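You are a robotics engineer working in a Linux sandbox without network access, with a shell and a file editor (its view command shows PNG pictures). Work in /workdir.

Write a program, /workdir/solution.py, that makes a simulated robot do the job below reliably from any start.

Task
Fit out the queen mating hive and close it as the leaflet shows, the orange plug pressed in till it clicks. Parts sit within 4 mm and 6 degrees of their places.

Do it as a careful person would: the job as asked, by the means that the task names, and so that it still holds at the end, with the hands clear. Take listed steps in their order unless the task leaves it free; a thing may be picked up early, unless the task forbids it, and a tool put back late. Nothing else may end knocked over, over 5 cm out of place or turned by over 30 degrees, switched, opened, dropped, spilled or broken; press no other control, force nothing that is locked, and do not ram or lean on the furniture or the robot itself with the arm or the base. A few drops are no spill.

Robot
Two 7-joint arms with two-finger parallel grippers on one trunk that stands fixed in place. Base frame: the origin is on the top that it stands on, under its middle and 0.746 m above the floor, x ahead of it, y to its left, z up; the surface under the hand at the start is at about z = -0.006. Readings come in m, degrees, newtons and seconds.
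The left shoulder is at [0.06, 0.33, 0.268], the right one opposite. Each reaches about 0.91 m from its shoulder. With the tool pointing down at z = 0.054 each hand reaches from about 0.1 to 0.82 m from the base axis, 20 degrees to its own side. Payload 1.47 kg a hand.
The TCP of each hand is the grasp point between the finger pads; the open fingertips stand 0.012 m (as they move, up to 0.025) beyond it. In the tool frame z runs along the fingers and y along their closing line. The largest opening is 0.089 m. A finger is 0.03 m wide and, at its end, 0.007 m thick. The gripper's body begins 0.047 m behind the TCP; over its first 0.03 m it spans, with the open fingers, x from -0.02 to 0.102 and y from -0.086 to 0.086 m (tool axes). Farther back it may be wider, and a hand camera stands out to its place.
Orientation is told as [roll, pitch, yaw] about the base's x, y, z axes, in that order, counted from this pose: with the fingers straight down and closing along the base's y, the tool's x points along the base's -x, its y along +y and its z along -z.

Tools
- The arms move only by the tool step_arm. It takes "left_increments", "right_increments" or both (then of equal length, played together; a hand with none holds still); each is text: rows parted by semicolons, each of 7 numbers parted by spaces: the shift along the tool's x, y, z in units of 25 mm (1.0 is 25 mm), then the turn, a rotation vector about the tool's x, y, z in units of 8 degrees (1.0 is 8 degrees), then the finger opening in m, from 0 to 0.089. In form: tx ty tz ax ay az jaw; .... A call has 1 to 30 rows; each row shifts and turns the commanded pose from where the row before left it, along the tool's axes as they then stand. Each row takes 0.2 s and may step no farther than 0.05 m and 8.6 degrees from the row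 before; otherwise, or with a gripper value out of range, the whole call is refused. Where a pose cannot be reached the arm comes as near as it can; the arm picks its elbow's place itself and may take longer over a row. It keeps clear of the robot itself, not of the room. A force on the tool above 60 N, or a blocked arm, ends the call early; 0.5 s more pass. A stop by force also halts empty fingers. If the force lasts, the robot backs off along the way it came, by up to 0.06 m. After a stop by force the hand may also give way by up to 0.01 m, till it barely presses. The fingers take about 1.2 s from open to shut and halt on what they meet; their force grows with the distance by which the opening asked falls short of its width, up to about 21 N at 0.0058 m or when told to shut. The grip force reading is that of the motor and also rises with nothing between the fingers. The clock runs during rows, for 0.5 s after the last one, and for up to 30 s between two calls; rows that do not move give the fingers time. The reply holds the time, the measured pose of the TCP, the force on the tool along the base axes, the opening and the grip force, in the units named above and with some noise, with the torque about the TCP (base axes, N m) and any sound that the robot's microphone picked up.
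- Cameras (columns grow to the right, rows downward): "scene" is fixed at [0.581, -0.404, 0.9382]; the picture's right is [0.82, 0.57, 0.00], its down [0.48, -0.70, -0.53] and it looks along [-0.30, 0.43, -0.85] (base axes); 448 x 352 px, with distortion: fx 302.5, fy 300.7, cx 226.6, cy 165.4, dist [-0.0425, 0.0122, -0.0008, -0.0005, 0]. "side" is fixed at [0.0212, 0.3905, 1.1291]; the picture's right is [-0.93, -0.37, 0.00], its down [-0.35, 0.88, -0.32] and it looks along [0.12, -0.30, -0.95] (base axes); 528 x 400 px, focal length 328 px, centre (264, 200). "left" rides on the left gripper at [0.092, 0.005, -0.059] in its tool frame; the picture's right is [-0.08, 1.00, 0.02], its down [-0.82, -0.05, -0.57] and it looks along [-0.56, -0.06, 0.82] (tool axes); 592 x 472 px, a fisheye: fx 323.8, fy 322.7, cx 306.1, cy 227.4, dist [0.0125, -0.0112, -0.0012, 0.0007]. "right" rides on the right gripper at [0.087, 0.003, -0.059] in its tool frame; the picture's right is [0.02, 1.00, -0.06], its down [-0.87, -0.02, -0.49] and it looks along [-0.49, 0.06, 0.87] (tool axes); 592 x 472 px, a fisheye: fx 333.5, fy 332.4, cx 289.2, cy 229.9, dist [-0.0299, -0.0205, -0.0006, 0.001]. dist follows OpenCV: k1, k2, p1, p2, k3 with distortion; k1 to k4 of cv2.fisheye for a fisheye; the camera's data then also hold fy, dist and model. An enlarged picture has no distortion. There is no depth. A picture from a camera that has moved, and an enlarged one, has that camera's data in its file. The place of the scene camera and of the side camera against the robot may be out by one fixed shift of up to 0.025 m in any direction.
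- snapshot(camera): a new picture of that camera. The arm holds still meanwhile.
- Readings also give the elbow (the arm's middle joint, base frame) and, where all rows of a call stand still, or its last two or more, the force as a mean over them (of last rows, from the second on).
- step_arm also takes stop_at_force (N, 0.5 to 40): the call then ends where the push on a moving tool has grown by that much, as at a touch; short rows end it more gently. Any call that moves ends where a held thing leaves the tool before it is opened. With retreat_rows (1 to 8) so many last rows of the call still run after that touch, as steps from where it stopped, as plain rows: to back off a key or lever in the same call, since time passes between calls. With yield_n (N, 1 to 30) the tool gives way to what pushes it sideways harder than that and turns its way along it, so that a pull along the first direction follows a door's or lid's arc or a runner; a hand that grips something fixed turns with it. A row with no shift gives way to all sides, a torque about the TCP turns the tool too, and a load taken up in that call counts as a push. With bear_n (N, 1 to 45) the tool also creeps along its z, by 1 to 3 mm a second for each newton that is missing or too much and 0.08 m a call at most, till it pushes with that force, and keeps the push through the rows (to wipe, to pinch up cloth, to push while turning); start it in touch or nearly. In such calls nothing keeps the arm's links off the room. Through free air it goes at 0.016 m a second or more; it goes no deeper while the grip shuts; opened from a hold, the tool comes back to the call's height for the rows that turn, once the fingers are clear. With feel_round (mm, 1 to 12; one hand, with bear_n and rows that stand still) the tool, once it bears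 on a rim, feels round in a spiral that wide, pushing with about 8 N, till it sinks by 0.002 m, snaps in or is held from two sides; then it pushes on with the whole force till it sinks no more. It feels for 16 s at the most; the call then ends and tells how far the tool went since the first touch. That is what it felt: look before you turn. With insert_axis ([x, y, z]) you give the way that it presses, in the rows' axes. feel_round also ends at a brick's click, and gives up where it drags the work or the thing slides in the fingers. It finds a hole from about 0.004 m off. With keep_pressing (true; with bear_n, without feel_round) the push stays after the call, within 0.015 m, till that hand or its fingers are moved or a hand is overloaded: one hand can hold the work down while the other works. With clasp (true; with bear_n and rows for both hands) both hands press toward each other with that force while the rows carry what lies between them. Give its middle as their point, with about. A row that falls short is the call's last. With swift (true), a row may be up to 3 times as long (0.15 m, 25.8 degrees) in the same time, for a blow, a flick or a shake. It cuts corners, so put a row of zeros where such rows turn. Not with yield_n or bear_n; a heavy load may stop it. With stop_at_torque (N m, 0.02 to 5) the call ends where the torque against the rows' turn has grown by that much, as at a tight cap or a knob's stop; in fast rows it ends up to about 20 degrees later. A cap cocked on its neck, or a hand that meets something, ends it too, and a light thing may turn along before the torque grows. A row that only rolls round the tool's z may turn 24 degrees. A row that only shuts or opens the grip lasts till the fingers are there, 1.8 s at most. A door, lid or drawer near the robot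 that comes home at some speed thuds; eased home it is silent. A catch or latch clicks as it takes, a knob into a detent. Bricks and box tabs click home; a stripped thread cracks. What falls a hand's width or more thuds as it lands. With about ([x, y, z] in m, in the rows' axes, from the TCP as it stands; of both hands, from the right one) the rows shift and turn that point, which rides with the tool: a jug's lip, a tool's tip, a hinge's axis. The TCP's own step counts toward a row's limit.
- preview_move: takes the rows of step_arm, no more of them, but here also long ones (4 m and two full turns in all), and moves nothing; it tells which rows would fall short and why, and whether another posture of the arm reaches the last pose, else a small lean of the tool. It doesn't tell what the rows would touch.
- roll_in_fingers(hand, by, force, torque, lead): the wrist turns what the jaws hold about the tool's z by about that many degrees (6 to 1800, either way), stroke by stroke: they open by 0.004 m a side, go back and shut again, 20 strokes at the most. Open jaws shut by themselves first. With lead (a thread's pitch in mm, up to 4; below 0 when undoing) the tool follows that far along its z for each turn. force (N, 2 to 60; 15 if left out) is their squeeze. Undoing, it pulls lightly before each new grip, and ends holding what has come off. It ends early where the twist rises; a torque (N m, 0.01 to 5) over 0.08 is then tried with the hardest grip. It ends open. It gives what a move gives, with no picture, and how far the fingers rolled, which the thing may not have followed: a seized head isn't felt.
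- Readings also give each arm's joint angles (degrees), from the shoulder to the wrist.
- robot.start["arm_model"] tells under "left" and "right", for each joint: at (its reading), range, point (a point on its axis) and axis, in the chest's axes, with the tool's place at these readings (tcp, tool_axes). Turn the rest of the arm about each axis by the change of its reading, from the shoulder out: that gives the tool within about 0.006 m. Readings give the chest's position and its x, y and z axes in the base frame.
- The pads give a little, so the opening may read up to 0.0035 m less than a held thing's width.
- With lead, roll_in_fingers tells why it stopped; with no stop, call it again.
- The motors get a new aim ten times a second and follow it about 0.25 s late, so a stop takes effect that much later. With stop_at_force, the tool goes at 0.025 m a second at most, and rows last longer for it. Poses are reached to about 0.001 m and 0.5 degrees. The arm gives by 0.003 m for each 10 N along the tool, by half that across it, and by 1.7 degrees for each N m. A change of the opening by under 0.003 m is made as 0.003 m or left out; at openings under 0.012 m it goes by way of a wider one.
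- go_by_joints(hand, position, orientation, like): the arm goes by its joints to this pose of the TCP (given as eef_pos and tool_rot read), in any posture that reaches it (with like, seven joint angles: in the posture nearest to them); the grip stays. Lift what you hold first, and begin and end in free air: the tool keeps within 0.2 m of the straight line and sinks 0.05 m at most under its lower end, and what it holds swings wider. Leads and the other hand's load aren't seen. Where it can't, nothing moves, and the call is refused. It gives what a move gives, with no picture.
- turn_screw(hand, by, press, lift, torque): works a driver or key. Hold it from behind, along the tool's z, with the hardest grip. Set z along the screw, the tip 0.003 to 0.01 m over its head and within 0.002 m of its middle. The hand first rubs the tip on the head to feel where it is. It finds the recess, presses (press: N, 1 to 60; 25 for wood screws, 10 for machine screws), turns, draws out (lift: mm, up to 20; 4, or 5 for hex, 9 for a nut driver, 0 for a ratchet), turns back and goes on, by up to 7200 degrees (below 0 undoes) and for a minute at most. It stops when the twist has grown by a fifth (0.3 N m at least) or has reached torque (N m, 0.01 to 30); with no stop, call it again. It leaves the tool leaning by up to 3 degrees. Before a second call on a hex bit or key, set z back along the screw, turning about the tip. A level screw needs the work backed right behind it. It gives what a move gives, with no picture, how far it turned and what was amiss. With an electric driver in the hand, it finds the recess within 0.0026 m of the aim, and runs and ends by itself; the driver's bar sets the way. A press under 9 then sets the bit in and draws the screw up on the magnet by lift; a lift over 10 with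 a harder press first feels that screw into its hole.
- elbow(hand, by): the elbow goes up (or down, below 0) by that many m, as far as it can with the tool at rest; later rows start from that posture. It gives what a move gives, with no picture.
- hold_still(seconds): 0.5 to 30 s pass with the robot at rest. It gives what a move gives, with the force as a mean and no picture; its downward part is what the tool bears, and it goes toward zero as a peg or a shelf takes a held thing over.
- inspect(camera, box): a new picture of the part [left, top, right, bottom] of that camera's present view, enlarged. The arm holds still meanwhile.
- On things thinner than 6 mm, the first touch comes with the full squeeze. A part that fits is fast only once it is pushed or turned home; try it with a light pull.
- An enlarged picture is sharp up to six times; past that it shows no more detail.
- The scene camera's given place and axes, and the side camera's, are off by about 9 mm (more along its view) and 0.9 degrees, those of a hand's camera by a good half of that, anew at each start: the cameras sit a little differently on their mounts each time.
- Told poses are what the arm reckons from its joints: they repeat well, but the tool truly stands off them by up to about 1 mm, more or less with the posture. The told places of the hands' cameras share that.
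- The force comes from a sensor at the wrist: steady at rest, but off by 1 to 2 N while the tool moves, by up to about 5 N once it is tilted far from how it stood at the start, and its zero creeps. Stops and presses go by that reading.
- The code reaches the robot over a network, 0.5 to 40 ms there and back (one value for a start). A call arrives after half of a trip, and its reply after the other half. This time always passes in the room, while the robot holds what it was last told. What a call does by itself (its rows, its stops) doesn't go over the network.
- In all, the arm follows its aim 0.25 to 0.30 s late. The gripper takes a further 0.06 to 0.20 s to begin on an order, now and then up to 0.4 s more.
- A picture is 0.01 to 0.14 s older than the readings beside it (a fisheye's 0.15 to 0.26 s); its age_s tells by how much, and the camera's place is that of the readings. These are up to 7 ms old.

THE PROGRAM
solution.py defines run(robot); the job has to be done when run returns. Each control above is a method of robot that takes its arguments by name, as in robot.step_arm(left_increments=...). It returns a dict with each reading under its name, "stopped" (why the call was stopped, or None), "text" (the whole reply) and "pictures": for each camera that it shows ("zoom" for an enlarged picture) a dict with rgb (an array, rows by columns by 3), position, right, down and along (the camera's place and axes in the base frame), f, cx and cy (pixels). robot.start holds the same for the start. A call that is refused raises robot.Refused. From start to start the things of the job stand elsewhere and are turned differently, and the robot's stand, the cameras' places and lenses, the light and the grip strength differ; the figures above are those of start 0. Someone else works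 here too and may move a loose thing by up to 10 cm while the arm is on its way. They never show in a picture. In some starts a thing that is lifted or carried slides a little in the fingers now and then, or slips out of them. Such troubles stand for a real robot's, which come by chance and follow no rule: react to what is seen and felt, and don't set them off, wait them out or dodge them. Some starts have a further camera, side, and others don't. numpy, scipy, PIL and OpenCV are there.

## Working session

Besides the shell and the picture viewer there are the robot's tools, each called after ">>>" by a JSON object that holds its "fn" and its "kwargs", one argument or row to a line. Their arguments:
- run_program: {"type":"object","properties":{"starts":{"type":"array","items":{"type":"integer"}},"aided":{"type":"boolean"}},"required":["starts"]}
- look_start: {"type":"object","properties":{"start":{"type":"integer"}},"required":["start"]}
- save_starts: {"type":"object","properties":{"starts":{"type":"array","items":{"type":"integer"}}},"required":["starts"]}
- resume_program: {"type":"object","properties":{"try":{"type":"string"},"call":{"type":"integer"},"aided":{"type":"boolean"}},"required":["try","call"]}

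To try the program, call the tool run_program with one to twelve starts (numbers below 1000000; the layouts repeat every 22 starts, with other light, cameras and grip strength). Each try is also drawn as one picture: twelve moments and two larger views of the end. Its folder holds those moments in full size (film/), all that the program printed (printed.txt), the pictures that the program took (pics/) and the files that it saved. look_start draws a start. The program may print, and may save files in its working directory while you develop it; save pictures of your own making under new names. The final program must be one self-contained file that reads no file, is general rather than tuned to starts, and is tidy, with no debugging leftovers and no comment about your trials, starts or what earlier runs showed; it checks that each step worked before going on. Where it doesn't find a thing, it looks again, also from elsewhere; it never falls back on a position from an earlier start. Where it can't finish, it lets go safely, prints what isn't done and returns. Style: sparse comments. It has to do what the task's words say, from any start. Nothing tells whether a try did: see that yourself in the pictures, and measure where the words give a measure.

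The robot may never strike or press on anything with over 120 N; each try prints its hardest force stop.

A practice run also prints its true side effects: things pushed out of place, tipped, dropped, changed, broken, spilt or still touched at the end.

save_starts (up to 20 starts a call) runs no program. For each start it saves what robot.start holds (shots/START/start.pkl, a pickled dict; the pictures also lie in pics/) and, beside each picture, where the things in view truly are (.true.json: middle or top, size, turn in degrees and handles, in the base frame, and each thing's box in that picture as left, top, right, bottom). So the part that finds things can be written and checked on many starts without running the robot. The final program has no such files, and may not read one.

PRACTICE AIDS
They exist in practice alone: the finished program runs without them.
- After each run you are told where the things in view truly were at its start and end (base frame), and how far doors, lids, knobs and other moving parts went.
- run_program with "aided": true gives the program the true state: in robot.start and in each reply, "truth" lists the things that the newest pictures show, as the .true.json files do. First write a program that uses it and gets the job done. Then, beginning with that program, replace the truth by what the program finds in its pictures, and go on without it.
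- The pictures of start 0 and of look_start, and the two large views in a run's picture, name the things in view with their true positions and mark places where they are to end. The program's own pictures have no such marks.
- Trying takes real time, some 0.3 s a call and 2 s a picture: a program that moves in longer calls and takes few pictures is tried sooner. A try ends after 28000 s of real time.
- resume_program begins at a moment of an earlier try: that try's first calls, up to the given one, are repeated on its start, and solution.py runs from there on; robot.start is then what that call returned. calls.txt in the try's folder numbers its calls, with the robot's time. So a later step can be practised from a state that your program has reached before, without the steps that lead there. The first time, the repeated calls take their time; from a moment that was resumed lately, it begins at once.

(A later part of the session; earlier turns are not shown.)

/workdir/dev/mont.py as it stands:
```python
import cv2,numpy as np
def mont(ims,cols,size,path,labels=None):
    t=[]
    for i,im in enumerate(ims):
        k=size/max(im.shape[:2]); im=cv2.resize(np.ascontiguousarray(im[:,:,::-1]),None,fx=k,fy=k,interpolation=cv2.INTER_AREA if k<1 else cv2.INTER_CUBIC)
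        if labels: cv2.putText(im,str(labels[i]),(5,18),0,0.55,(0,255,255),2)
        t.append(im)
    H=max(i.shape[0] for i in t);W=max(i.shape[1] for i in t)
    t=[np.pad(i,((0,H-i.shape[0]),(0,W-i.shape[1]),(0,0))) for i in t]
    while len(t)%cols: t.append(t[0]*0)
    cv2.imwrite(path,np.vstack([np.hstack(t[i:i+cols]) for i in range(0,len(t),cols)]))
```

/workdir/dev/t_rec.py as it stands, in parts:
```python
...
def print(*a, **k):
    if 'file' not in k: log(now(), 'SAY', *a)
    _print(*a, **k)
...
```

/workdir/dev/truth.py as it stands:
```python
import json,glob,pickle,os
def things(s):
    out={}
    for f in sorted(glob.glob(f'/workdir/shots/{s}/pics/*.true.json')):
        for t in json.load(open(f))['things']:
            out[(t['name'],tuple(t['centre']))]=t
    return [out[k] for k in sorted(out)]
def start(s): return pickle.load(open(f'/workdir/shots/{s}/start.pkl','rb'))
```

```bash
cd /workdir && cat build.sh dev/t_common.py dev/t_rec.py dev/res.py dev/o.sh dev/mv.sh dev/rlib.py dev/r7.py dev/sub.py; ls; ls runs | tail -30
```

```text
#!/bin/bash
# usage: build.sh [dev tails...]
cd /workdir
python3 - "$@" <<'PY'
import sys,glob
parts=[open(f).read().strip('\n') for f in sorted(glob.glob('src/*.py'))]+[open('dev/'+f+'.py').read() for f in sys.argv[1:]]
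open('solution.py','w').write('\n\n\n'.join(parts)+'\n')
PY
python3 -c "import solution"
import pickle, time
np.set_printoptions(suppress=True, linewidth=200, precision=2)
_out = [None]
def log(*a):
    if _out[0] is None: _out[0] = open('out.txt', 'w')
    print(*a, file=_out[0], flush=True)
SHAPES = {'blue hive box': BOX, 'comb frame': FRAME, 'cork float': FLOAT, 'crown board': CROWN, 'hive roof': ROOF, 'narrow feeder lid': LID,
          'orange queen cell plug': PLUG, 'plug block': BLOCK, 'white syrup feeder': FEEDER, 'wire queen excluder': EXCLUDER}
def true_thing(t):
    size = np.array(t['size']) / MM
    pose = shift(*t['centre'][:2], t['foot_top_z'][0]) @ turn(z=t['yaw'])
    if t['name'] == 'frame stand': return Thing(t['name'], STAND, pose, size / [274, 154, 100])
    if t['name'] not in SHAPES:
        y = np.linspace(-size[1] / 2, size[1] / 2, 7)
        return Thing(t['name'], Shape([(-size[0] / 2, size[0] / 2, y[i], y[i + 1], 0, size[2] * (i + 1) / 6, WHITE) for i in range(6)]), pose)
    shape = SHAPES[t['name']]; nominal = shape.high.max(0) - shape.low.min(0); s = size.max() / nominal.max()
    if shape is BOX: pose = pose @ shift(y=0.015 * s)
    return Thing(t['name'], shape, pose, s)
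import traceback, base64, zlib
NAMES = {'box': 'blue hive box', 'frame': 'comb frame', 'float': 'cork float', 'crown board': 'crown board', 'roof': 'hive roof', 'lid': 'narrow feeder lid', 'stand': 'frame stand',
         'plug': 'orange queen cell plug', 'plug block': 'plug block', 'feeder': 'white syrup feeder', 'excluder': 'wire queen excluder'}
SHAPE_NAME = {v: k for k, v in list(globals().items()) if isinstance(v, Shape)}
D = dict(truth=[], views=[], fits=[], n=0, bench=None, calls=None)
RESUME = None; STOP_AFTER = 99; SKIP = ()
def pack(t): return (t.name, SHAPE_NAME.get(t.shape), t.pose.copy(), t.scale.copy())
def unpack(p): return Thing(p[0], globals()[p[1]], p[2], p[3])
def fmt(v, d=1): return '[' + ' '.join('%.*f' % (d, x) for x in v) + ']'
def truth_of(t, T=None):
    c = t.world((t.shape.low.min(0) + t.shape.high.max(0)) / 2); T = [u for u in (D['truth'] if T is None else T) if u['name'] == NAMES.get(t.name)]
    return (min(T, key=lambda u: norm(c - u['centre'])) if T else None), c
def err(t, T=None):
    u, c = truth_of(t, T)
    if u is None: return '-'
    return '%s y%.1f t%.0f/%d' % (fmt((c - u['centre']) / MM), (heading(t.pose[:3, 0]) - u['yaw'] + 45) % 90 - 45, lean(t.pose), u['tilt'])
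def now(): return '%4.0f #%d' % (D['bench'].arms[0].readings['clock'], D['n'])
_call = Arm.call
def call(self, control, **k):
    D['n'] += 1
    if D['calls'] is None: D['calls'] = open('moves.txt', 'w')
    try: r = _call(self, control, **k)
    except Failed as f:
        print(now(), self.side[0], control, 'FAILED', f, file=D['calls'], flush=True); log(now(), 'CALL FAILED', str(f)[:200])
        if control == 'go_by_joints' and isinstance(f, NoWay):
            m = inv(self.pose) @ self.links(np.array(k['like']))[3]; D['n'] += 1
            log('   from', fmt(self.joints, 0), 'to', fmt(k['like'], 0), self.robot.preview_move(**{self.side + '_increments': ' '.join('%.5f' % v for v in (*m[:3, 3] / .025, *rotvec(m) / 8, self.jaw))})['text'][35:130])
        raise
    if 'truth' in r and control in ('snapshot', 'inspect'): D['truth'] = r['truth']
    extra = [l for l in r['text'].split('\n') if not l.startswith(('left', 'right', 'clock', 'chest'))]
    print(now(), self.side[0], control, fmt(self.pose[:3, 3] / MM), fmt(self.force), 'gap %.1f' % (self.gap / MM), 'Tz %.2f' % r.get(self.side + '_wrist_torque', [0, 0, 0])[2], 'miss ' + fmt((self.pose - D['target'])[:3, 3] / MM) + '%.1f' % norm(rotvec(inv(self.pose) @ D['target'])) if control == 'step_arm' else '', ' | '.join(extra)[:300], file=D['calls'], flush=True)
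    return r
Arm.call = call
def rows(self, target, step, _rows=Arm.rows):
    D['target'] = target; return _rows(self, target, step)
Arm.rows = rows
_look = Arm.look
def look(self, target, radius):
    v = _look(self, target, radius); v.id = len(D['views'])
    D['views'].append(dict(n=D['n'], side=self.side, lens={k: x for k, x in v.lens.items() if k != 'rgb'}, truth=D['truth'], png=cv2.imencode('.jpg', v.lens['rgb'], [1, 97, 7, 0x111111])[1],
                           rd={k: x for k, x in self.readings.items() if k not in ('pictures', 'truth', 'text', 'arm_model')}))
    return v
Arm.look = look
def track(self, thing, views, spread, frame=None, _track=Bench.track):
    before = thing.put(thing.pose); D['fits'].append((pack(thing), [v.id for v in views], spread, [pack(o) for o in self.others(thing)], frame, thing.host in self.arms))
    ok = _track(self, thing, views, spread, frame); f = np.eye(4) if frame is None else frame
    log(now(), '  track', len(D['fits']) - 1, thing.name, 'held' * (thing.host in self.arms), '%.2f' % D['last'].score, 'd', fmt((D['last'].middle - before.middle) @ f[:3, :3] / MM), fmt(rotvec(D['last'].pose @ inv(before.pose)) @ f[:3, :3]), 'err', err(D['last']), '' if ok else 'NOT SEEN')
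    return ok
Bench.track = track
_fit = fit
def fit(*a, **k):
    D['last'] = _fit(*a, **k); return D['last']
_plan = plan_move
_twist = plan_twist
def plan_twist(bench, part):
    g, h, w, s = r = _twist(bench, part); log(now(), 'TWIST', h.arm.side, w, 'slants %.0f %.0f lever %.0f' % (slant(h.pose), slant(s.pose), norm((s.pose - h.pose)[:2, 3]) / MM)); return r
def plan_move(bench, part, host, seats):
    m = _plan(bench, part, host, seats); log(now(), 'PLAN', part.name, m.arm.side, 'to', m.host.name, 'slant %.0f/%.0f drop %.0f cost %.1f' % (slant(part.pose @ m.grip.pose), slant(m.seat @ m.grip.pose), m.drop / MM, m.cost)); return m
_print = print
def print(*a, **k):
    if 'file' not in k: log(now(), 'SAY', *a)
    _print(*a, **k)
def state(b):
    return dict(things=[pack(t) for t in b.things], hosts=[b.things.index(t.host) if t.host in b.things else None for t in b.things], furniture=[pack(t) for t in b.furniture], n=D['n'],
                cams=[(a.camera.lens, a.camera.size, a.camera.mount, a.camera.pose) for a in b.arms], model=b.arms[0].robot.start['arm_model'], ground=b.ground)
def restore(robot, S):
    robot.start.update(arm_model=S['model'], pictures={h: dict(c[0], rgb=np.zeros((472, 592, 3), np.uint8)) for h, c in zip(('left', 'right'), S['cams'])})
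    b = _Bench(robot); b.things = [unpack(p) for p in S['things']]; b.furniture = [unpack(p) for p in S['furniture']]; D['n'] = S['n']
    for t, h in zip(b.things, S['hosts']): t.host = None if h is None else b.things[h]
    for a, c in zip(b.arms, S['cams']): a.camera.lens, a.camera.size, a.camera.mount, a.camera.pose = c
    if b.things: b.table, b.box, b.stand = b.furniture[0], b.things[0], ([t for t in b.things if t.shape is STAND] + [None])[0]
    b.survey = lambda: None; b.ground = S.get('ground')
    if b.ground is None and b.things: b.ground = cv2.convexHull(np.vstack([a.shoulder for a in b.arms] + [t.outline() for t in b.things])[:, :2].astype(np.float32))
    return b
_Bench = Bench
def Bench(robot):
    D['bench'] = restore(robot, pickle.loads(zlib.decompress(base64.b64decode(RESUME)))) if RESUME else _Bench(robot); return D['bench']
_fit_part = fit_part
def fit_part(bench, step):
    k = ALL_STEPS.index(step); pickle.dump(state(bench), open('state%d.pkl' % k, 'wb')); log(now(), 'STEP', k, step.name)
    if k == 0:
        T = [u for v in D['views'] for u in v['truth']]; log('scale %.4f level %.1f' % (bench.box.scale[0], bench.level / MM))
        for t in bench.things: log('   found', t.name, '%.2f' % t.score, err(t, T))
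    if k >= STOP_AFTER: raise KeyboardInterrupt
    return _fit_part(bench, step)
ALL_STEPS = list(STEPS)
_run = run
def run(robot):
    STEPS[:] = [s for i, s in enumerate(ALL_STEPS) if i not in SKIP]
    try: _run(robot)
    except KeyboardInterrupt: pass
    except Exception: log(traceback.format_exc()); _print('CRASH')
    log(now(), 'END')
    pickle.dump(dict(views=D['views'], fits=D['fits'], state=state(D['bench'])), open('rec.pkl', 'wb'))
import sys,pickle,zlib,base64,subprocess
# res.py run step [stop_after] [tails...]: builds a solution that resumes before this step
run,k=sys.argv[1],int(sys.argv[2]); raw=open(f'/workdir/runs/{run}/state{k}.pkl','rb').read()
open('/workdir/dev/t_res.py','w').write('RESUME = %r\nSKIP = range(%d)\nSTOP_AFTER = %s\n'%(base64.b64encode(zlib.compress(raw)),k,sys.argv[3]))
subprocess.run(['/workdir/build.sh','t_common','t_rec','t_res',*sys.argv[4:]])
n=pickle.loads(raw)['n']; t=[l for l in open(f'/workdir/runs/{run}/out.txt') if f'STEP {k} ' in l][0]
print(t.strip()); print(*open(f'/workdir/runs/{run}/calls.txt').read().split('\n')[n-2:n+1],sep=' | ')
#!/bin/bash
# o.sh run [pattern to drop]
grep -v "${2:-found\|box  0.[3-9]}" /workdir/runs/$1/out.txt | sed 's/track //; s/  */ /g; s/-0\.0/0/g; s/\b0\./\./g' | cut -c1-${3:-130}
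#!/bin/bash
# mv.sh run from to
awk -v a=$2 -v b=$3 '{n=substr($2,2)+0} n>=a && n<=b' /workdir/runs/$1/moves.txt | sed -E 's/(left|right) joints allow[^|]*//; s/ Tz [-0-9.]+//; s/step_arm/s/; s/hold_still/h/; s/stopped in row [0-9]+ .[a-z ]*.: the force on the tool changed[^|]*/TOUCH/; s/  */ /g' | cut -c1-${4:-120}
from vlib import *
import solution,glob,builtins
print=builtins.print
class Rec:
    def __init__(s,name):
        s.path=glob.glob(f'/workdir/runs/{name}')[0]; R=pickle.load(open(s.path+'/rec.pkl','rb')); s.R=R; s.fits=R['fits']; s.cache={}
        s.B=restore(Fake(dict(R['views'][0]['rd'])),R['state'])
    def view(s,i):
        if i not in s.cache:
            if len(s.cache)>25: s.cache.clear()
            d=s.R['views'][i]; s.B.arms[0].readings.update(d['rd']); a=s.B.arms[d['side']=='right']
            v=View(a.camera,dict(d['lens'],rgb=cv2.imdecode(d['png'],1)),np.vstack([b for a in s.B.arms for b in a.balls(a.joints,a.gap)])); v.truth=d['truth']; v.tool=a.pose; v.id=i; s.cache[i]=v
        return s.cache[i]
    def case(s,k):
        t,ids,spread,others,frame,held=s.fits[k]
        return unpack(t),[s.view(i) for i in ids],spread,[unpack(o) for o in others],frame
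def sheet(ims,cols,size,f='a.jpg'):
    ims=[cv2.resize(im,(size,size*im.shape[0]//im.shape[1]),interpolation=cv2.INTER_AREA) for im in ims]; h=max(i.shape[0] for i in ims)
    ims=[np.pad(i,((0,h-i.shape[0]),(0,0),(0,0))) for i in ims]; ims+=[0*ims[0]]*(-len(ims)%cols)
    cv2.imwrite('/workdir/view/'+f,np.vstack([np.hstack(ims[i:i+cols]) for i in range(0,len(ims),cols)])[...,::-1])
def surveys(pat='*'):
    for f in sorted(glob.glob(f'/workdir/runs/{pat}/state0.pkl')):
        try: r=Rec(f.split('/')[-2])
        except Exception: continue
        r.S=pickle.load(open(f,'rb')); r.name=f.split('/')[-2]; r.ids=[i for i,d in enumerate(r.R['views']) if d['n']<=r.S['n']]
        T={}
        for i in r.ids:
            for u in r.R['views'][i]['truth']: T[(u['name'],*np.round(u['centre'],2))]=u
        r.T=list(T.values()); r.things=[unpack(p) for p in r.S['things']]
        yield r
from rlib import *
def pairs():
  for r in surveys():
    V=[r.view(i) for i in r.ids[-3:]]; st=[t for t in r.things if t.shape is STAND][0]; t0=time.time()
    plan=Plan(V,st.middle-.25,st.middle+.25,.002)
    F=[fit(Thing('stand',STAND,g),V,(7,7,0,0,0,3,4.5,4.5,4.5)) for g in itertools.islice(plan.guesses(Thing('stand',STAND,shift(z=r.B.level)),(-90,90)),5)]
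    print(r.name,*['%.2f %s'%(f.score,err(f,r.T).split(' y')[0]) for f in F],'%.0fs'%(time.time()-t0))
    f=max(F,key=lambda f:f.score); tt=true_thing(truth_of(f,r.T)[0]); O=[true_thing(u) for u in r.T if 'comb' in u['name'] or 'excl' in u['name']]
    for v in V: yield tt,v,O
edge_stats(pairs(),reach=4,minn=300)
def sub(f,a,b):
    f='/workdir/'+f; s=open(f).read(); assert s.count(a)==1,(f,a,s.count(a)); open(f,'w').write(s.replace(a,b))
def between(f,a,b,new):
    f='/workdir/'+f; s=open(f).read(); assert s.count(a)==1,(f,a,s.count(a)); i=s.index(a); j=s.index(b,i+1) if b else len(s); open(f,'w').write(s[:i]+new+s[j:])
build.sh
dev
out.txt
pics
runs
shots
solution.py
src
start0
view
014_start24
015_start22
015_start25
015_start27
015_start30
015_start31
015_start34
015_start36
015_start37
015_start41
016_start30
016_start36
016_start41
017_start36
017_start41
018_start4
019_start20
019_start9
020_start20
021_start20
022_start20
023_start20
024_start44
024_start45
024_start46
024_start49
024_start50
024_start51
024_start52
024_start62
```

View /workdir/start0/pics/000_scene.png

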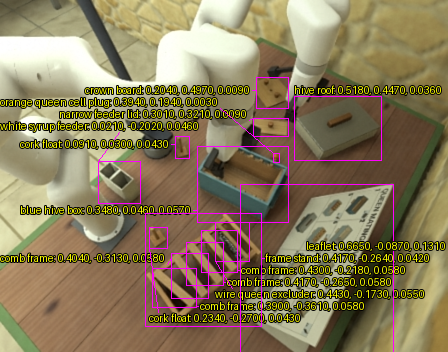

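```bash
cd /workdir && cat dev/t_twist2.py; wc -l runs/017_start41/out.txt runs/017_start36/out.txt runs/016_start41/out.txt; cut -c1-170 runs/017_start41/out.txt | awk 'NR%2==0' | head -60
```

```text
def run(robot):
    rd = dict(robot.start); L, R = Arm(robot, 'left', rd), Arm(robot, 'right', rd); L.other, R.other = R, L
    rough = [Thing('table', Shape(slab(2000, 2000, -100, 140, WOOD) + [(600, 2000, -2000, 2000, 0, 290, WOOD)]), np.eye(4))]
    for a in sorted((L, R), key=lambda a: -a.pose[1, 3] * np.sign(a.shoulder[1])): a.park(rough)
    things = [true_thing(t) for t in robot.start['truth']]
    get = lambda n: [t for t in things if n in t.name]
    stand = get('stand')[0]; things.append(Thing('table', Shape(slab(2000, 2000, -100, 0, WOOD)), shift(z=stand.pose[2, 3])))
    def report(A, part):
        T = robot.snapshot(camera=A.side)['truth']; st = [t for t in T if 'stand' in t['name']][0]
        e = min([t for t in T if t['name'] == part.name], key=lambda t: norm(t['centre'][:2] - part.pose[:2, 3])); rel = (e['yaw'] - st['yaw'] + 90) % 180 - 90
        for t in things:
            c = [true_thing(u) for u in T if u['name'] == t.name]
            if c and t.shape in (STAND, FRAME, EXCLUDER):
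                c = min(c, key=lambda u: norm(u.middle - t.middle))
                if norm(c.middle - t.middle) < .025: t.pose = c.pose
        log('t %.0f st' % rd['clock'], st['centre'], st['yaw'], st['tilt'], 'part', e['centre'], 'rel', rel, e['tilt'], 'wrist %.0f' % heading(A.pose[:3, 0]), 'gap %.1f' % (A.gap * 1000), 'T', rd[A.side + '_wrist_torque'][2], 'F', A.force, 'H', A.other.force)
        return rel
    e = get('excl')[0]; F = sorted(get('comb'), key=lambda t: norm(t.middle - e.middle)); w = 0.02 * e.scale[0]; best = None; keep = dict(rd)
    for (pl, pr), a, b, way in itertools.product(((F[0], F[3]), (F[3], F[0])), (90, -90), (90, -90), (1, -1)):
        gl, gr = (p.at(0, 0, 95) @ turn(z=k) @ FINGERS_DOWN @ shift(z=0.0135 - fingertip(w)) for p, k in ((pl, a), (pr, b))); c = 9; sc = 0
        for k in (0, 25, 50, 75, 95):
            rd.update(keep); ql, qr = L.posture(gl @ turn(z=way * k)), R.posture(gr @ turn(z=-way * k))
            if ql is None or qr is None: c = -1; break
            gap = min(.089, w + k * .0009); rd['right_joint angles'] = qr; rd['right_finger_gap'] = gap; c = min(c, L.own_room(ql, gap)); sc += L.strain(ql) + R.strain(qr)
        sc -= 300 * min(c, .03)
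        if c > 0 and (best is None or sc < best[0]): best = (sc, gl, gr, way, c, pl, pr)
    rd.update(keep)
    if best is None: log('no plan'); return
    _, gl, gr, way, c, pl, pr = best; log(c)
    for A, g in ((L, gl), (R, gr)):
        A.set_jaw(w + 0.008); A.travel(A.posture(shift(z=0.06) @ g), things); A.line(shift(z=0.03) @ g); A.settle(shift(z=0.03) @ g); log(A.line(g, stop_at_force=6)); A.set_jaw(0)
    for k in range(45):
        T = rd['left_wrist_torque'][2]; d = 4 if abs(T) < 3 else 2
        rows = {A.side + '_increments': '; '.join(A.rows(shift(z=g[2, 3] + fingertip(A.gap) - fingertip(w) - A.pose[2, 3]) @ A.pose @ turn(z=sg * way * d), 1)) for A, sg, g in ((L, 1, gl), (R, -1, gr))}
        why = L.call('step_arm', **rows)['stopped']; L.wait(1 if abs(T) < 3 else 4)
        r = [report(L, pl), report(R, pr)]
        if why or max(np.abs(r)) > 15 or abs(rd['left_wrist_torque'][2]) > 10.5 or norm(L.force) > 45: log(why); break
    for k in range(4):
        L.wait(8); report(L, pl), report(R, pr)
   60 runs/017_start41/out.txt
   28 runs/017_start36/out.txt
   62 runs/016_start41/out.txt
  150 total
None
t 33 st [0.432, -0.177, 0.048] -96.0 0 part [0.436, -0.129, 0.065] rel 0.0 0 wrist -4 gap 22.5 T -0.83 F [0.  0.4 0.1] H [ 0.1 -0.5  2.4]
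t 35 st [0.432, -0.177, 0.048] -96.0 0 part [0.436, -0.129, 0.065] rel 1.0 0 wrist 0 gap 24.4 T -0.94 F [0.6 0.4 0.1] H [-0.5 -0.3  3. ]
t 37 st [0.432, -0.177, 0.048] -96.0 0 part [0.437, -0.129, 0.065] rel 1.0 0 wrist 4 gap 26.9 T -1.05 F [0.  0.1 0. ] H [-0.3 -0.1  2.8]
t 40 st [0.432, -0.177, 0.048] -96.0 0 part [0.437, -0.129, 0.065] rel 1.0 0 wrist 8 gap 29.2 T -1.13 F [0.7 0.5 0.1] H [-0.9 -0.6  3.2]
t 42 st [0.432, -0.177, 0.048] -96.0 0 part [0.437, -0.129, 0.065] rel 1.0 0 wrist 12 gap 31.5 T -1.23 F [ 0.1  0.5 -0.1] H [-1.3 -0.9  0.3]
t 44 st [0.432, -0.177, 0.048] -96.0 0 part [0.437, -0.129, 0.065] rel 1.0 0 wrist 15 gap 34.0 T -1.4 F [-1.6  0.7  0.3] H [ 0.2 -0.3  0. ]
t 46 st [0.432, -0.177, 0.048] -96.0 0 part [0.437, -0.129, 0.065] rel 1.0 0 wrist 19 gap 36.7 T -1.49 F [1.5 0.7 0. ] H [-0.7 -0.7  0. ]
t 50 st [0.432, -0.177, 0.049] -96.0 0 part [0.437, -0.129, 0.065] rel 1.0 0 wrist 23 gap 39.9 T -1.71 F [-0.6 -2.4 -0.1] H [0.2 2.9 0.1]
t 52 st [0.434, -0.177, 0.048] -96.0 0 part [0.439, -0.129, 0.065] rel 1.0 0 wrist 26 gap 43.3 T -1.98 F [ 1.  -1.9 -0.1] H [-0.8  2.3  0.3]
t 54 st [0.435, -0.177, 0.049] -96.0 0 part [0.44, -0.129, 0.065] rel 1.0 0 wrist 30 gap 46.8 T -2.4 F [-1.6 -1.6 -0.1] H [ 0.7  1.7 -0.1]
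t 57 st [0.435, -0.177, 0.048] -96.0 0 part [0.44, -0.129, 0.065] rel 1.0 0 wrist 33 gap 50.4 T -2.52 F [ 2.6 -0.4 -0.3] H [-2.3  1.2  0.4]
t 59 st [0.435, -0.177, 0.048] -96.0 0 part [0.44, -0.13, 0.065] rel 1.0 0 wrist 36 gap 54.0 T -3.16 F [-1.4 -0.1  0.3] H [ 0.8  0.4 -0.1]
t 66 st [0.435, -0.177, 0.048] -96.0 0 part [0.44, -0.129, 0.065] rel 1.0 0 wrist 38 gap 56.1 T -3.36 F [ 1.2 -0.8  0.1] H [-1.   1.5  0.1]
t 71 st [0.435, -0.177, 0.048] -96.0 0 part [0.44, -0.129, 0.065] rel 2.0 0 wrist 39 gap 57.1 T -3.8 F [-1.2 -1.3  0.1] H [0.5 1.2 0. ]
t 77 st [0.435, -0.177, 0.048] -96.0 0 part [0.44, -0.13, 0.065] rel 2.0 0 wrist 41 gap 59.2 T -4.07 F [1.2 0.  0. ] H [-0.8  0.7 -0.1]
t 83 st [0.436, -0.177, 0.048] -96.0 0 part [0.441, -0.129, 0.065] rel 2.0 0 wrist 42 gap 61.1 T -4.38 F [-0.1 -2.3  0. ] H [0.5 2.2 0.1]
t 88 st [0.436, -0.177, 0.048] -96.0 0 part [0.441, -0.129, 0.065] rel 2.0 0 wrist 43 gap 62.8 T -4.8 F [ 0.3 -1.7 -0.1] H [-0.7  1.4  0.3]
t 93 st [0.437, -0.177, 0.048] -96.0 0 part [0.442, -0.129, 0.065] rel 2.0 0 wrist 45 gap 64.9 T -5.25 F [-0.8 -0.4 -0.1] H [0.6 0.4 0.3]
t 99 st [0.437, -0.178, 0.048] -96.0 0 part [0.443, -0.13, 0.065] rel 2.0 0 wrist 46 gap 67.6 T -5.52 F [ 0.1 -2.6  0. ] H [-0.6  2.8  0.1]
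t 106 st [0.438, -0.178, 0.048] -97.0 0 part [0.443, -0.13, 0.065] rel 3.0 0 wrist 48 gap 70.8 T -6.18 F [-1.8 -0.5 -0.1] H [1.9 0.4 0.2]
t 111 st [0.437, -0.177, 0.048] -96.0 0 part [0.442, -0.129, 0.065] rel 3.0 0 wrist 50 gap 73.3 T -6.87 F [ 0.  -0.5 -0.1] H [-0.2  0.6  0.3]
t 116 st [0.435, -0.177, 0.048] -96.0 0 part [0.441, -0.129, 0.065] rel 4.0 0 wrist 52 gap 76.4 T -7.85 F [ 0.1  0.6 -0.1] H [-0.6  0.2  0.5]
t 121 st [0.434, -0.177, 0.048] -96.0 0 part [0.439, -0.129, 0.065] rel 4.0 1 wrist 53 gap 79.2 T -8.88 F [ 0.2  2.4 -0.2] H [-0.7 -2.2  0.6]
t 127 st [0.432, -0.177, 0.048] -96.0 0 part [0.438, -0.129, 0.065] rel 4.0 1 wrist 55 gap 81.7 T -10.55 F [0.7 3.9 0. ] H [-1.  -3.6  0.3]
None
t 135 st [0.432, -0.177, 0.048] -96.0 0 part [0.422, -0.275, 0.065] rel -5.0 1 wrist -67 gap 81.7 T 10.54 F [-0.9 -2.9  0.1] H [1.  3.1 0. ]
t 144 st [0.432, -0.177, 0.048] -96.0 0 part [0.422, -0.275, 0.065] rel -5.0 1 wrist -67 gap 81.7 T 10.49 F [-0.9 -2.4  0.2] H [1.  2.6 0.1]
t 152 st [0.432, -0.177, 0.048] -96.0 0 part [0.422, -0.275, 0.065] rel -5.0 1 wrist -67 gap 81.7 T 10.44 F [-1.3 -2.1  0. ] H [1.  2.3 0.1]
t 161 st [0.433, -0.177, 0.048] -96.0 0 part [0.422, -0.274, 0.065] rel -5.0 1 wrist -67 gap 81.7 T 10.42 F [-1.7 -1.8 -0.1] H [1.4 1.4 0. ]
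```

```bash
cd /workdir && python3 -c "import mujoco; print(mujoco.__version__)"; pip list 2>/dev/null | head -40
```

```text
3.10.0
```

```bash
mkdir -p /workdir/dev && cd /workdir/dev && cat > mj.py <<'E'
import mujoco, numpy as np
from scipy.spatial.transform import Rotation as Rot
np.set_printoptions(suppress=True,precision=2,linewidth=160)
def box(b,s=1): b=np.array(b,float)*s/1000; return '<geom type="box" pos="%f %f %f" size="%f %f %f"/>'%(*(b[0::2]+b[1::2])/2,*(b[1::2]-b[0::2])/2)
FR=[(-10,10,-65.5,65.5,89,95),(-10,10,-55.7,55.7,81,89),(-7,7,-52,52,0,6),(-8.9,8.9,47,52,6,81),(-8.9,8.9,-52,-47,6,81),(-4,4,-47,47,6,81)]
EX=[(-5,5,-65.5,65.5,95,101),(-5,5,-56,56,87,95),(-2,2,-56,56,0,87)]
def model(parts,half,z,mass=.07,solref='0.01 1',solimp='0.95 0.99 0.001',imp=10,cone='elliptic',mu=.8,dt=.002,noslip=0):
    x=f'''<mujoco><option timestep="{dt}" cone="{cone}" impratio="{imp}" integrator="implicitfast" noslip_iterations="{noslip}"/><default><geom solref="{solref}" solimp="{solimp}" friction="{mu}"/></default>
    <worldbody>{box((-125,125,half,half+13,84,100))}{box((-125,125,-half-13,-half,84,100))}
    <body pos="0.03 0 {z/1000}"><freejoint/><inertial pos="0 0 .055" mass="{mass}" diaginertia="{mass*.002} {mass*.0009} {mass*.0012}"/>{''.join(map(box,parts))}</body></worldbody></mujoco>'''
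    m=mujoco.MjModel.from_xml_string(x); return m,mujoco.MjData(m)
def go(m,d,w,T):
    d.xfrc_applied[1]=w; mujoco.mj_step(m,d,int(T/m.opt.timestep))
def ang(d): return Rot.from_quat(d.qpos[[4,5,6,3]]).as_euler('xyz',degrees=True)
def cons(m,d):
    f=np.zeros(6); o=[]
    for i,c in enumerate(d.contact): mujoco.mj_contactForce(m,d,i,f); o.append('g%d-%d %s d%.2f n%s N%.0f'%(c.geom1,c.geom2,c.pos*1000,c.dist*1000,c.frame[:3],f[0]))
    return o
if __name__=='__main__':
  for kw in (dict(),dict(solref='0.02 1',solimp='0.9 0.95 0.001'),dict(solref='0.004 1'),dict(solref='0.004 1',imp=1),dict(cone='pyramidal',imp=1,solref='0.004 1')):
    print(kw)
    m,d=model(EX,56-2,30,.05,**kw); go(m,d,0,1); z=d.qpos[2]; go(m,d,[0,0,10.5,0,0,0],5); print('  creep',(d.qpos[2]-z)*1000/50,len(d.contact),cons(m,d)[:1],ang(d))
    m,d=model(FR,52-1.55,19,**kw); go(m,d,0,1); r=[]
    for T in (1,2,4,6,8,10.5): go(m,d,[0,0,0,0,0,T],5); r.append(ang(d)[2])
    print('  twist',np.array(r))
E
timeout 500 python3 mj.py
```

```text
{}
  creep 0.012504129609331102 8 ['g0-4 [32. 55. 84.] d-2.00 n[ 0. -1.  0.] N100'] [-0.  0.  0.]
  twist [ 0.95  2.85  6.22 19.29  0.   14.4 ]
{'solref': '0.02 1', 'solimp': '0.9 0.95 0.001'}
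  creep 0.12492171093742142 8 ['g0-4 [28. 55. 84.] d-2.00 n[ 0. -1.  0.] N5'] [ 0.  0. -0.]
  twist [  12.42  136.57   22.4    84.68   -4.87 -149.13]
{'solref': '0.004 1'}
  creep 0.005004770737515109 8 ['g0-4 [28. 55. 84.] d-2.00 n[ 0. -1.  0.] N625'] [ 0.  0. -0.]
  twist [0.38 1.17 2.7  3.99 4.35 4.83]
{'solref': '0.004 1', 'imp': 1}
  creep 0.050047683750068794 8 ['g0-4 [31.98 55.   84.  ] d-2.00 n[ 0. -1.  0.] N625'] [0.   0.   0.02]
  twist [3.32 3.51 3.8  4.08 4.37 4.91]
{'cone': 'pyramidal', 'imp': 1, 'solref': '0.004 1'}
  creep 0.11718385335641575 4 ['g0-4 [29.16 55.01 84.  ] d-2.03 n[ 0. -1.  0.] N1208'] [-0.    0.   -1.16]
  twist [3.22 3.51 3.57 3.68 3.83 4.  ]WARNING: Nan, Inf or huge value in QACC at DOF 0. The simulation is unstable. Time = 25.7200.
```

```bash
cd /workdir/dev && cat > mj2.py <<'E'
from mj import *
kw=dict(solref='0.005 1')
m,d=model(FR,52-1.55,19,**kw); go(m,d,0,1); print(*cons(m,d),sep='\n'); go(m,d,[0,0,0,0,0,6],20); print(ang(d)); print(*cons(m,d),sep='\n')
for p in (.2,.75,1.55):
  for z in (19,50):
    m,d=model(FR,52-p,z,**kw); go(m,d,0,1); r=[]
    for T in (.5,1,2,3,4,6,8,10,14): 
        go(m,d,[0,0,.7,0,0,T],15); r.append(ang(d)[2])
        if abs(r[-1])>12: break
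    print(p,z,np.array(r))
for p in (.8,1.5,3,4.5,5.8):
    m,d=model(EX,56-p,13,.05,**kw); go(m,d,0,1); r=[]
    for T in (.1,.25,.5,.75,1,1.5,2,3): 
        go(m,d,[0,0,.5,0,0,T],20); r.append(ang(d)[2])
        if abs(r[-1])>12: break
    print('ex',p,np.array(r))
E
timeout 550 python3 mj2.py
```

```text
g0-3 [ 20.    50.45 100.  ] d-0.00 n[0. 0. 1.] N0
g0-3 [ 40.    50.45 100.  ] d-0.00 n[0. 0. 1.] N0
g0-3 [ 20.   55.7 100. ] d-0.00 n[0. 0. 1.] N0
g0-3 [ 40.   55.7 100. ] d-0.00 n[0. 0. 1.] N0
g0-5 [21.1  51.22 84.  ] d-1.55 n[ 0. -1.  0.] N434
g0-5 [38.9  51.22 84.  ] d-1.55 n[ 0. -1.  0.] N434
g0-5 [ 21.1   51.23 100.  ] d-1.55 n[ 0. -1.  0.] N434
g0-5 [ 38.9   51.23 100.  ] d-1.55 n[ 0. -1.  0.] N434
g1-3 [ 20.   -50.45 100.  ] d-0.00 n[0. 0. 1.] N0
g1-3 [ 40.   -50.45 100.  ] d-0.00 n[0. 0. 1.] N0
g1-3 [ 20.  -55.7 100. ] d-0.00 n[0. 0. 1.] N0
g1-3 [ 40.  -55.7 100. ] d-0.00 n[0. 0. 1.] N0
g1-6 [ 21.1  -51.23  84.  ] d-1.55 n[ 0.  1. -0.] N434
g1-6 [ 38.9  -51.23  84.  ] d-1.55 n[ 0.  1. -0.] N434
g1-6 [ 21.1  -51.22 100.  ] d-1.55 n[ 0.  1. -0.] N434
g1-6 [ 38.9  -51.22 100.  ] d-1.55 n[ 0.  1. -0.] N434
[ 0.   -0.    4.62]
g0-3 [ 15.89  50.45 100.  ] d-0.00 n[ 0. -0.  1.] N0
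g0-3 [ 35.95  50.45 100.  ] d-0.00 n[ 0. -0.  1.] N0
g0-3 [ 15.54  54.71 100.  ] d-0.00 n[ 0. -0.  1.] N0
g0-3 [ 35.48  56.32 100.  ] d-0.00 n[ 0. -0.  1.] N0
g0-5 [34.68 51.5  84.  ] d-2.10 n[ 0. -1. -0.] N587
g0-5 [16.94 50.78 84.  ] d-0.66 n[ 0. -1. -0.] N96
g0-5 [ 34.68  51.5  100.  ] d-2.10 n[ 0. -1. -0.] N587
g0-5 [ 16.94  50.78 100.  ] d-0.66 n[ 0. -1. -0.] N96
g1-3 [ 24.05 -50.45 100.  ] d-0.00 n[0. 0. 1.] N0
g1-3 [ 44.11 -50.45 100.  ] d-0.00 n[0. 0. 1.] N0
g1-3 [ 24.52 -56.32 100.  ] d-0.00 n[0. 0. 1.] N0
g1-3 [ 44.46 -54.71 100.  ] d-0.00 n[0. 0. 1.] N0
g1-6 [ 25.32 -51.5   84.  ] d-2.10 n[0. 1. 0.] N587
g1-6 [ 43.06 -50.78  84.  ] d-0.66 n[0. 1. 0.] N96
g1-6 [ 25.32 -51.5  100.  ] d-2.10 n[0. 1. 0.] N587
g1-6 [ 43.06 -50.78 100.  ] d-0.66 n[0. 1. 0.] N96
0.2 19 [ 0.77  1.68  3.42  5.39 14.88]
0.2 50 [ 0.77  1.68  3.42  5.39 14.88]
0.75 19 [   0.1     0.19    0.39    0.59    0.81    1.4     3.41 -132.93]
0.75 50 [0.1  0.19 0.39 0.59 0.81 1.4  3.41 0.45 0.61]
1.55 19 [   0.75    2.24    3.67    3.89    4.11    4.62    6.73 -174.63]
1.55 50 [ 0.76  2.24  3.67  3.89  4.11  4.62  6.73  0.   11.57]
ex 0.8 [   1.05    9.02 -178.15]
ex 1.5 [  2.7  167.26]
ex 3 [0.68 0.65 0.72 0.65 1.06 1.15 1.01 0.34]
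ex 4.5 [0.38 0.47 0.4  0.48 0.42 0.45 0.47 0.54]
ex 5.8 [0.32 0.39 0.37 0.3  0.34 0.3  0.4  0.37]WARNING: Nan, Inf or huge value in QACC at DOF 1. The simulation is unstable. Time = 116.1560.
```

```bash
cd /workdir
cat dev/o_plan.py dev/t_pull.py; sed -n 1,60p dev/vlib.py; ls shots | tr '\n' ' '
```

```text
from vlib import *
import solution,builtins
from truth import things,start
def bench_of(s):
    T=things(s); B=Bench(Fake(start(s))); B.things=[true_thing(t) for t in T if 'leaf' not in t['name']]
    B.box=[t for t in B.things if t.shape is BOX][0]; B.stand=[t for t in B.things if t.shape is STAND][0]
    B.table=Thing('table',TABLE,shift(z=B.box.pose[2,3])); B.furniture=[B.table]+[true_thing(t) for t in T if 'leaf' in t['name']]
    for t in B.things:
        if t.shape is not STAND: t.scale[:]=SC[s%22]
        if t.shape in(FRAME,EXCLUDER): t.host=B.stand
        elif t.shape is PLUG: t.pose=shift(*t.pose[:2,3],B.level+.011*t.scale[0])@turn(z=s*97)@turn(y=90)@shift(z=-.0225)
        else: t.pose[2,3]=B.level
    B.ground=cv2.convexHull(np.vstack([a.shoulder for a in B.arms]+[t.outline() for t in B.things])[:,:2].astype(np.float32))
    return B
STEPS=[(FEEDER,(75,0,12.8),180),(FLOAT,(75,28.2,15.8),90),(FLOAT,(75,-28.2,15.8),90),(EXCLUDER,(41,0,13),180)]+[(FRAME,(x,0,19),180) for x in FRAME_X]+[(LID,(76.2,0,118),180),(CROWN,(-34.7,0,118),180),(PLUG,(-34.7,0,106),30),(ROOF,(0,0,96),180)]
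if __name__=='__main__':
  for s in [int(a) for a in sys.argv[1:]] or range(22):
    B=bench_of(s); out=[]; t0=time.time()
    for shape,p,step in STEPS:
        part=[t for t in B.things if t.shape is shape and t.host is not B.box][0]
        seats=[shift(*np.array(p)*B.box.scale*MM)@turn(z=a) for a in range(0,360,step)]
        m=solution._plan(B,part,seats)
        out.append('%s%d/%d/%.1f'%(m.arm.side[0]+'*'*(m.host is B.table),round(lean(m.grip.pose@FINGERS_DOWN)),round(m.drop/MM),m.cost) if m else '-'+part.name.split()[-1]+'-')
        part.pose=B.box.pose@seats[0]; part.host=B.box
    builtins.print(s,[o for o in out if float(o.split("/")[2])>1.2 or "*" in o],'%.0fs'%(time.time()-t0))
def run(robot):
    rd = dict(robot.start); L, R = Arm(robot, 'left', rd), Arm(robot, 'right', rd); L.other, R.other = R, L
    seen = {}
    def note(T):
        for t in T: seen[(t['name'], tuple(np.round(t['centre'], 2)))] = t
    note(robot.start['truth']); data = []
    def shot(a, tag, target=None, radius=0):
        a.wait(0.5)
        if target is None: r = robot.snapshot(camera=a.side)
        else:
            p = carry(inv(a.pose @ a.camera.mount), target); c = project(a.camera.lens, p); w = np.arctan(radius / norm(p)) * a.camera.lens['f']
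            r = robot.inspect(camera=a.side, box=[int(v) for v in (*np.maximum(c - w, 0), *np.minimum(c + w, a.camera.size - 1))])
        note(r['truth']); data.append((tag, a.side, list(r['pictures'].values())[0], {k: v for k, v in rd.items() if k not in ('pictures', 'truth', 'text')}))
    rough = [Thing('table', Shape(slab(2000, 2000, -100, 140, WOOD) + [(600, 2000, -2000, 2000, 0, 290, WOOD)]), np.eye(4))]
    for a in sorted((L, R), key=lambda a: -a.pose[1, 3] * np.sign(a.shoulder[1])): a.park(rough)
    box = true_thing([t for t in robot.start['truth'] if 'box' in t['name']][0])
    for a in (L, R):
        sg = -np.sign(a.shoulder[1])
        for az, rad in ((-60, .26), (-18, .46), (22, .5), (58, .3)):
            tgt = a.shoulder * [1, 1, 0] + turn(z=az * sg)[:3, 0] * rad
            q = a.vantage(tgt, 0.55, 180, 20, rough)
            if q is None: log('no survey', az); continue
            a.travel(q, rough); shot(a, 'survey')
        things = [true_thing(t) for t in seen.values()]
        for yaw, tilt, dist in ((20, 30, .3), (100, 0, .36), (180, 45, .28), (180, -10, .26), (270, 18, .24)):
            tgt = box.world([0, 0, 110]); q = a.vantage(tgt, dist, yaw, tilt, things)
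            if q is None: log('no view', a.side, yaw, tilt); continue
            try: a.travel(q, things)
            except Failed as f: log(f); continue
            log(a.side, yaw, tilt, np.round(q), np.abs(q - a.joints).max()); shot(a, 'box', tgt, 0.17)
        a.park(things)
    pickle.dump((data, list(seen.values()), {k: v for k, v in robot.start.items()}), open('log.pkl', 'wb')); log('survey done', rd['clock'])
    things = [true_thing(t) for t in seen.values()]
    get = lambda n: [t for t in things if n in t.name]
    stand = get('stand')[0]; table = Thing('table', Shape(slab(2000, 2000, -100, 0, WOOD)), shift(z=stand.pose[2, 3])); things.append(table)
    yaw0 = heading(stand.pose[:3, 0])
    def report(part, say=True):
        r = robot.snapshot(camera='right'); T = r['truth']; st = [t for t in T if 'stand' in t['name']][0]
        e = min([t for t in T if t['name'] == part.name], key=lambda t: norm(t['centre'][:2] - part.pose[:2, 3]))
        if say: log('  t %.0f stand' % rd['clock'], st['centre'], st['yaw'], st['tilt'], 'part', e['centre'], 'rel', (e['yaw'] - st['yaw'] + 90) % 180 - 90, e['tilt'],
            'depth %.1f' % ((e['foot_top_z'][1] - R.pose[2, 3] + fingertip(R.gap)) * 1000), 'gap %.1f' % (R.gap * 1000), 'F', R.force, 'H', L.force)
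        return e, st
    def search(part, w):
        half = stand.shape.high.max(0); X, Y, Hh = half
        spots = [(sx * (X - 6), y) for sx in (1, -1) for y in np.linspace(-60, 60, 7)] + [(x, sy * 0.81 * Y) for sy in (1, -1) for x in np.linspace(22 - X, X - 22, 11)]
        edges = lambda p: np.concatenate([half[:2] - p[:2], half[:2] + p[:2]])
        leans = [turn(z=az) @ turn(y=t) @ turn(z=r) @ FINGERS_DOWN for t in (0, 25, 45, 60) for az in range(0, 360, 30) for r in ((0, 180) if t else (0,))]
        hb = gripper_balls(0); grips = []
        for a in (90, -90):
            for y in (0, 32, -32):
                g = part.at(0, y, part.shape.height) @ turn(z=a) @ FINGERS_DOWN @ shift(z=0.022 - fingertip(w)); q = R.posture(g)
                if q is None or R.strain(q) > 0.8: continue
                P = stand.local(g[:3, 3])
                for s in spots: grips.append((min(((35 * edges(np.array(s)) + 5 * edges(np.zeros(2))) / edges(P)).min(), 22), a, y, s, g, q))
        grips.sort(key=lambda c: -c[0] - 0.01 * norm(np.array(c[3]) - stand.local(c[4][:3, 3])[:2]))
        rest = [t for t in things if t is not stand and t is not part and t.distance(stand.pose[:3, 3]) < 0.45]; keep = dict(rd)
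        for P, a, y, s, g, q in grips:
            rd['right_joint angles'] = q; rd['right_finger_gap'] = w
            pb = R.balls(q, w + .01)[0]; pb = np.vstack([pb + [0, 0, z, 0] for z in (0, .03, .06, .09)]); best = None
            p = stand.world([*s, Hh])
            for Rm in leans:
                b = hb.copy(); b[:, :3] = carry(Rm, hb[:, :3]); tips = b[b[:, 3] < 0.004]; low = tips[tips[:, 2] < tips[:, 2].min() + 1e-4].mean(0)
                T = shift(*p - low[:3] + UP * low[3]) @ Rm; b[:, :3] += T[:3, 3]
                if norm(b[-1, :3] - L.shoulder) > 0.72: continue
                c = ball_gap(b, pb)
                if c < 0.015: continue
                c2 = min((t.distance(b[:, :3]) - b[:, 3]).min() for t in rest + [part])
                if c2 < 0.005: continue
                ql = L.posture(T, 0)
                if ql is None: continue
                c = min(c, L.own_room(ql, 0)); c2 = min(c2, L.room(ql, 0, rest))
                if c < 0.015 or c2 < 0.005: continue
                sc = L.strain(ql) + lean(T @ FINGERS_DOWN) / 40 - 50 * min(c, 0.03) - 50 * min(c2, .02)
                if best is None or sc < best[0]: best = (sc, T, g, P, (a, y, s, lean(T @ FINGERS_DOWN), c, c2))
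            if best: break
        rd.update(keep); return best
    def pull(part, two):
        w = part.shape.high[0, 0] * 2 * part.scale * MM
        best = search(part, w); _, T, g, P, info = best; log(part.name, P, info)
        if not two: g = part.at(0, 0, part.shape.height) @ turn(z=info[0]) @ FINGERS_DOWN @ shift(z=0.022 - fingertip(w))
        R.set_jaw(w + 0.012); R.travel(R.posture(shift(z=0.1) @ g), things); R.line(shift(z=0.03) @ g); R.settle(shift(z=0.03) @ g); log(R.line(g, stop_at_force=6))
        zero = R.force[2]; R.set_jaw(0); R.wait(0.5); grip = rd['right_grip_force']; gap0 = R.gap
        if two:
            back = shift(z=0.02) @ T @ shift(z=-0.07)
            L.set_jaw(0); L.travel(L.posture(back, 0), things); L.line(shift(z=0.008) @ T); L.settle(shift(z=0.008) @ T); hz = L.force[2]
            log(L.line(shift(z=-0.01) @ T, stop_at_force=4), (L.pose - T)[:3, 3] * 1000)
        t0 = last = rd['clock']; H = 35 * min(1, 0.75 * grip / (0.9 * P)); P = min(0.75 * grip, 0.9 * P); free = 0; lift = 0; n = 0; zl = R.pose[2, 3]; log('grip', grip, 'P', P, 'H', H)
        while rd['clock'] - t0 < 1100:
            if two and L.force[2] - hz < min(H - 4, 12 + 1.5 * (zero - R.force[2])):
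                L.rise(-0.002); L.wait(0.5)
                if L.pose[2, 3] < T[2, 3] - 0.01: log('holder slid off'); break
                continue
            F = zero - R.force[2]
            if F < P - 1 and lift < 0.002:
                why = R.rise(min(0.002, (P + 1 - F) / 2300)); R.wait(0.5)
                if why: log('why', why, R.gap); break
            else: R.wait(4)
            if rd['clock'] - t0 < 25: log('     ', R.force, R.pose[2, 3] * 1000, L.force)
            if rd['clock'] - last > (30 if two else 8) or R.pose[2, 3] > zl + 0.003:
                last = rd['clock']; zl = R.pose[2, 3]; n += 1; e, st = report(part); lift = st['centre'][2] - stand.world([0, 0, stand.shape.height / 2])[2]
                if e['foot_top_z'][0] > st['foot_top_z'][1] + 0.003: free = 1; break
                off = (st['yaw'] - yaw0 + 90) % 180 - 90
                if abs(off) >= 2 and not two: R.line(about(e['centre'], turn(z=-off)) @ R.pose); log('turned back', off); last -= 6
                depth = e['foot_top_z'][1] - R.pose[2, 3] + fingertip(R.gap)
                if depth < 0.013 and zero - R.force[2] > 3:
                    R.rise(-(zero - R.force[2]) / 2300); R.set_jaw(w + 0.008); R.rise(depth - 0.022); zero = R.force[2]; R.set_jaw(0); log('regrip zero', zero); zl = R.pose[2, 3]
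        report(part); log('took', rd['clock'] - t0)
        if not free: R.rise(-(zero - R.force[2]) / 2500); R.set_jaw(w + 0.012)
        if two: L.rise(0.025); L.line(back); L.park(things)
        R.rise(0.06); report(part); things.remove(part)
        return free
    e = get('excl')[0]; inter = 112 * e.scale - 0.727 * 2 * stand.shape.high[0, 1]; log('inter', inter)
    try:
        if inter > 8:
            if pull(e, False):
                g = min((box.at(60, 0, 260) @ turn(z=a) @ FINGERS_DOWN for a in (90, -90)), key=lambda g: 9 if R.posture(g) is None else R.strain(R.posture(g)))
                R.travel(R.posture(g), things); R.rise(-0.11, stop_at_force=5); R.set_jaw(0.02); R.rise(0.1)
                pull(min(get('comb'), key=lambda t: norm(t.pose[:3, 3] - e.pose[:3, 3])), True)
        elif inter > 0: pull(e, True)
    except Exception as f:
        import traceback; log(traceback.format_exc())
import sys,pickle,time
sys.path[:0]=['/workdir','/workdir/dev']
from solution import *
from mont import mont
from builtins import print
np.set_printoptions(suppress=True,linewidth=200,precision=2)
class Fake:
    def __init__(s,st): s.start=st
def load(path,cal=None):
    d,T,st=pickle.load(open(path,'rb')); rd=dict(st); rb=Fake(st)
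    A={h:Arm(rb,h,rd) for h in('left','right')}; A['left'].other=A['right'];A['right'].other=A['left']; V=[]
    for h in cal or (): A[h].camera.pose=cal[h]
    for tag,side,p,r in d:
        rd.update(r); v=View(A[side].camera,p,np.vstack([b for a in A.values() for b in a.balls(a.joints,a.gap)])); v.tag=tag; v.side=side; V.append(v)
    return V,T,A
def draw(v,things,k=2,mask=True,crop=None):
    im=v.lens['rgb'].copy()
    if mask: m=v.sight<8; im[m]=im[m]*0.7+np.array([0,0,70])
    im=cv2.resize(im,None,fx=k,fy=k,interpolation=cv2.INTER_CUBIC)
    for i,t in enumerate(things):
        p,_=t.edges(v.eye,[o for o in things if o is not t]); u=v.pixels(p); u=u[v.shows(p,u)]
        for q in u: cv2.circle(im,(int(round((q[0]+.5)*k-.5)),int(round((q[1]+.5)*k-.5))),1 if crop is not None else 2,[(255,0,255),(0,255,0),(0,0,255),(0,255,255)][i%4],-1)
    if crop is not None:
        u=v.pixels(crop.outline())*k; c=(u.min(0)+u.max(0))/2; w=int((u.max(0)-u.min(0)).max()*1.3)+20; im=cv2.getRectSubPix(im,(min(w,1400),)*2,(float(c[0]),float(c[1])))
    return im
LOGS={24:'/workdir/runs/014_start24/log.pkl',**{s:f'/workdir/runs/015_start{s}/log.pkl' for s in (22,25,27,30,31,34,36,37,41)}}
SC=np.array([1.0206,1.0551,0.9505,1.0853,0.9686,1.0369,1.0728,0.9429,1.0493,0.957,0.9522,1.0112,1.0135,1.0853,1.0499,0.9649,1.0653,1.0627,1.0389,1.0811,0.9895,1.0389])/1.0038
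def edge_stats(pairs,sym=(0,1),reach=1.5,minn=150):
    import collections
    G=collections.defaultdict(list)
    for t,v,others in pairs:
        e=v.edges_near(t,others,reach*MM)
        if e is None: continue
        p,n,size,off,st=e; m=st*np.exp(-.5*(off/(reach*MM))**2); k=m.argmax(1); r=np.arange(len(k)); off=off[r,k]/MM; m=m[r,k]
        L=t.local(p); n=n@t.pose[:3,:3]; cr=t.shape.creases
        from scipy.spatial import cKDTree
        d,j=cKDTree(cr[:,:3]).query(L)
        for i in np.where(d<1e-3)[0]:
            a=np.abs(cr[j[i],3:]); 
            if a.max()<.9999: continue
            a=a.argmax(); q=L[i].copy(); nn=n[i].copy()
            for b in sym:
                if q[b]<0: q[b]*=-1; nn[b]*=-1
            G[(a,*np.round(np.delete(q,a),1).tolist())].append((*np.delete(nn,a),off[i],m[i]))
    for k in sorted(G):
        g=np.array(G[k])
        if len(g)<minn: continue
        x=np.zeros(2)
        for it in range(8):
            w=g[:,3]/(1+((g[:,2]-g[:,:2]@x)/.4)**2); x=np.linalg.solve((g[:,:2].T*w)@g[:,:2]+np.eye(2)*w.sum()*.01,(g[:,:2].T*w)@g[:,2])
        print('xyz'[k[0]],k[1:],'n',len(g),'d',x,'str %.2f'%g[:,3].mean(),'res %.2f'%(1.5*np.median(np.abs(g[:,2]-g[:,:2]@x))))
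def loadcal(s):
    C=pickle.load(open('/workdir/dev/cal.pkl','rb')); V,T,A=load(LOGS[s],C[s][2])
    for h in A: A[h].camera.pose=C[s][2][h]
    return V,T,A,Thing('box',BOX,*C[s][:2])
0 1 10 11 12 13 14 15 16 17 18 19 2 20 21 22 23 24 25 26 27 28 29 3 30 31 32 33 34 35 36 37 38 39 4 5 6 7 8 9 
```

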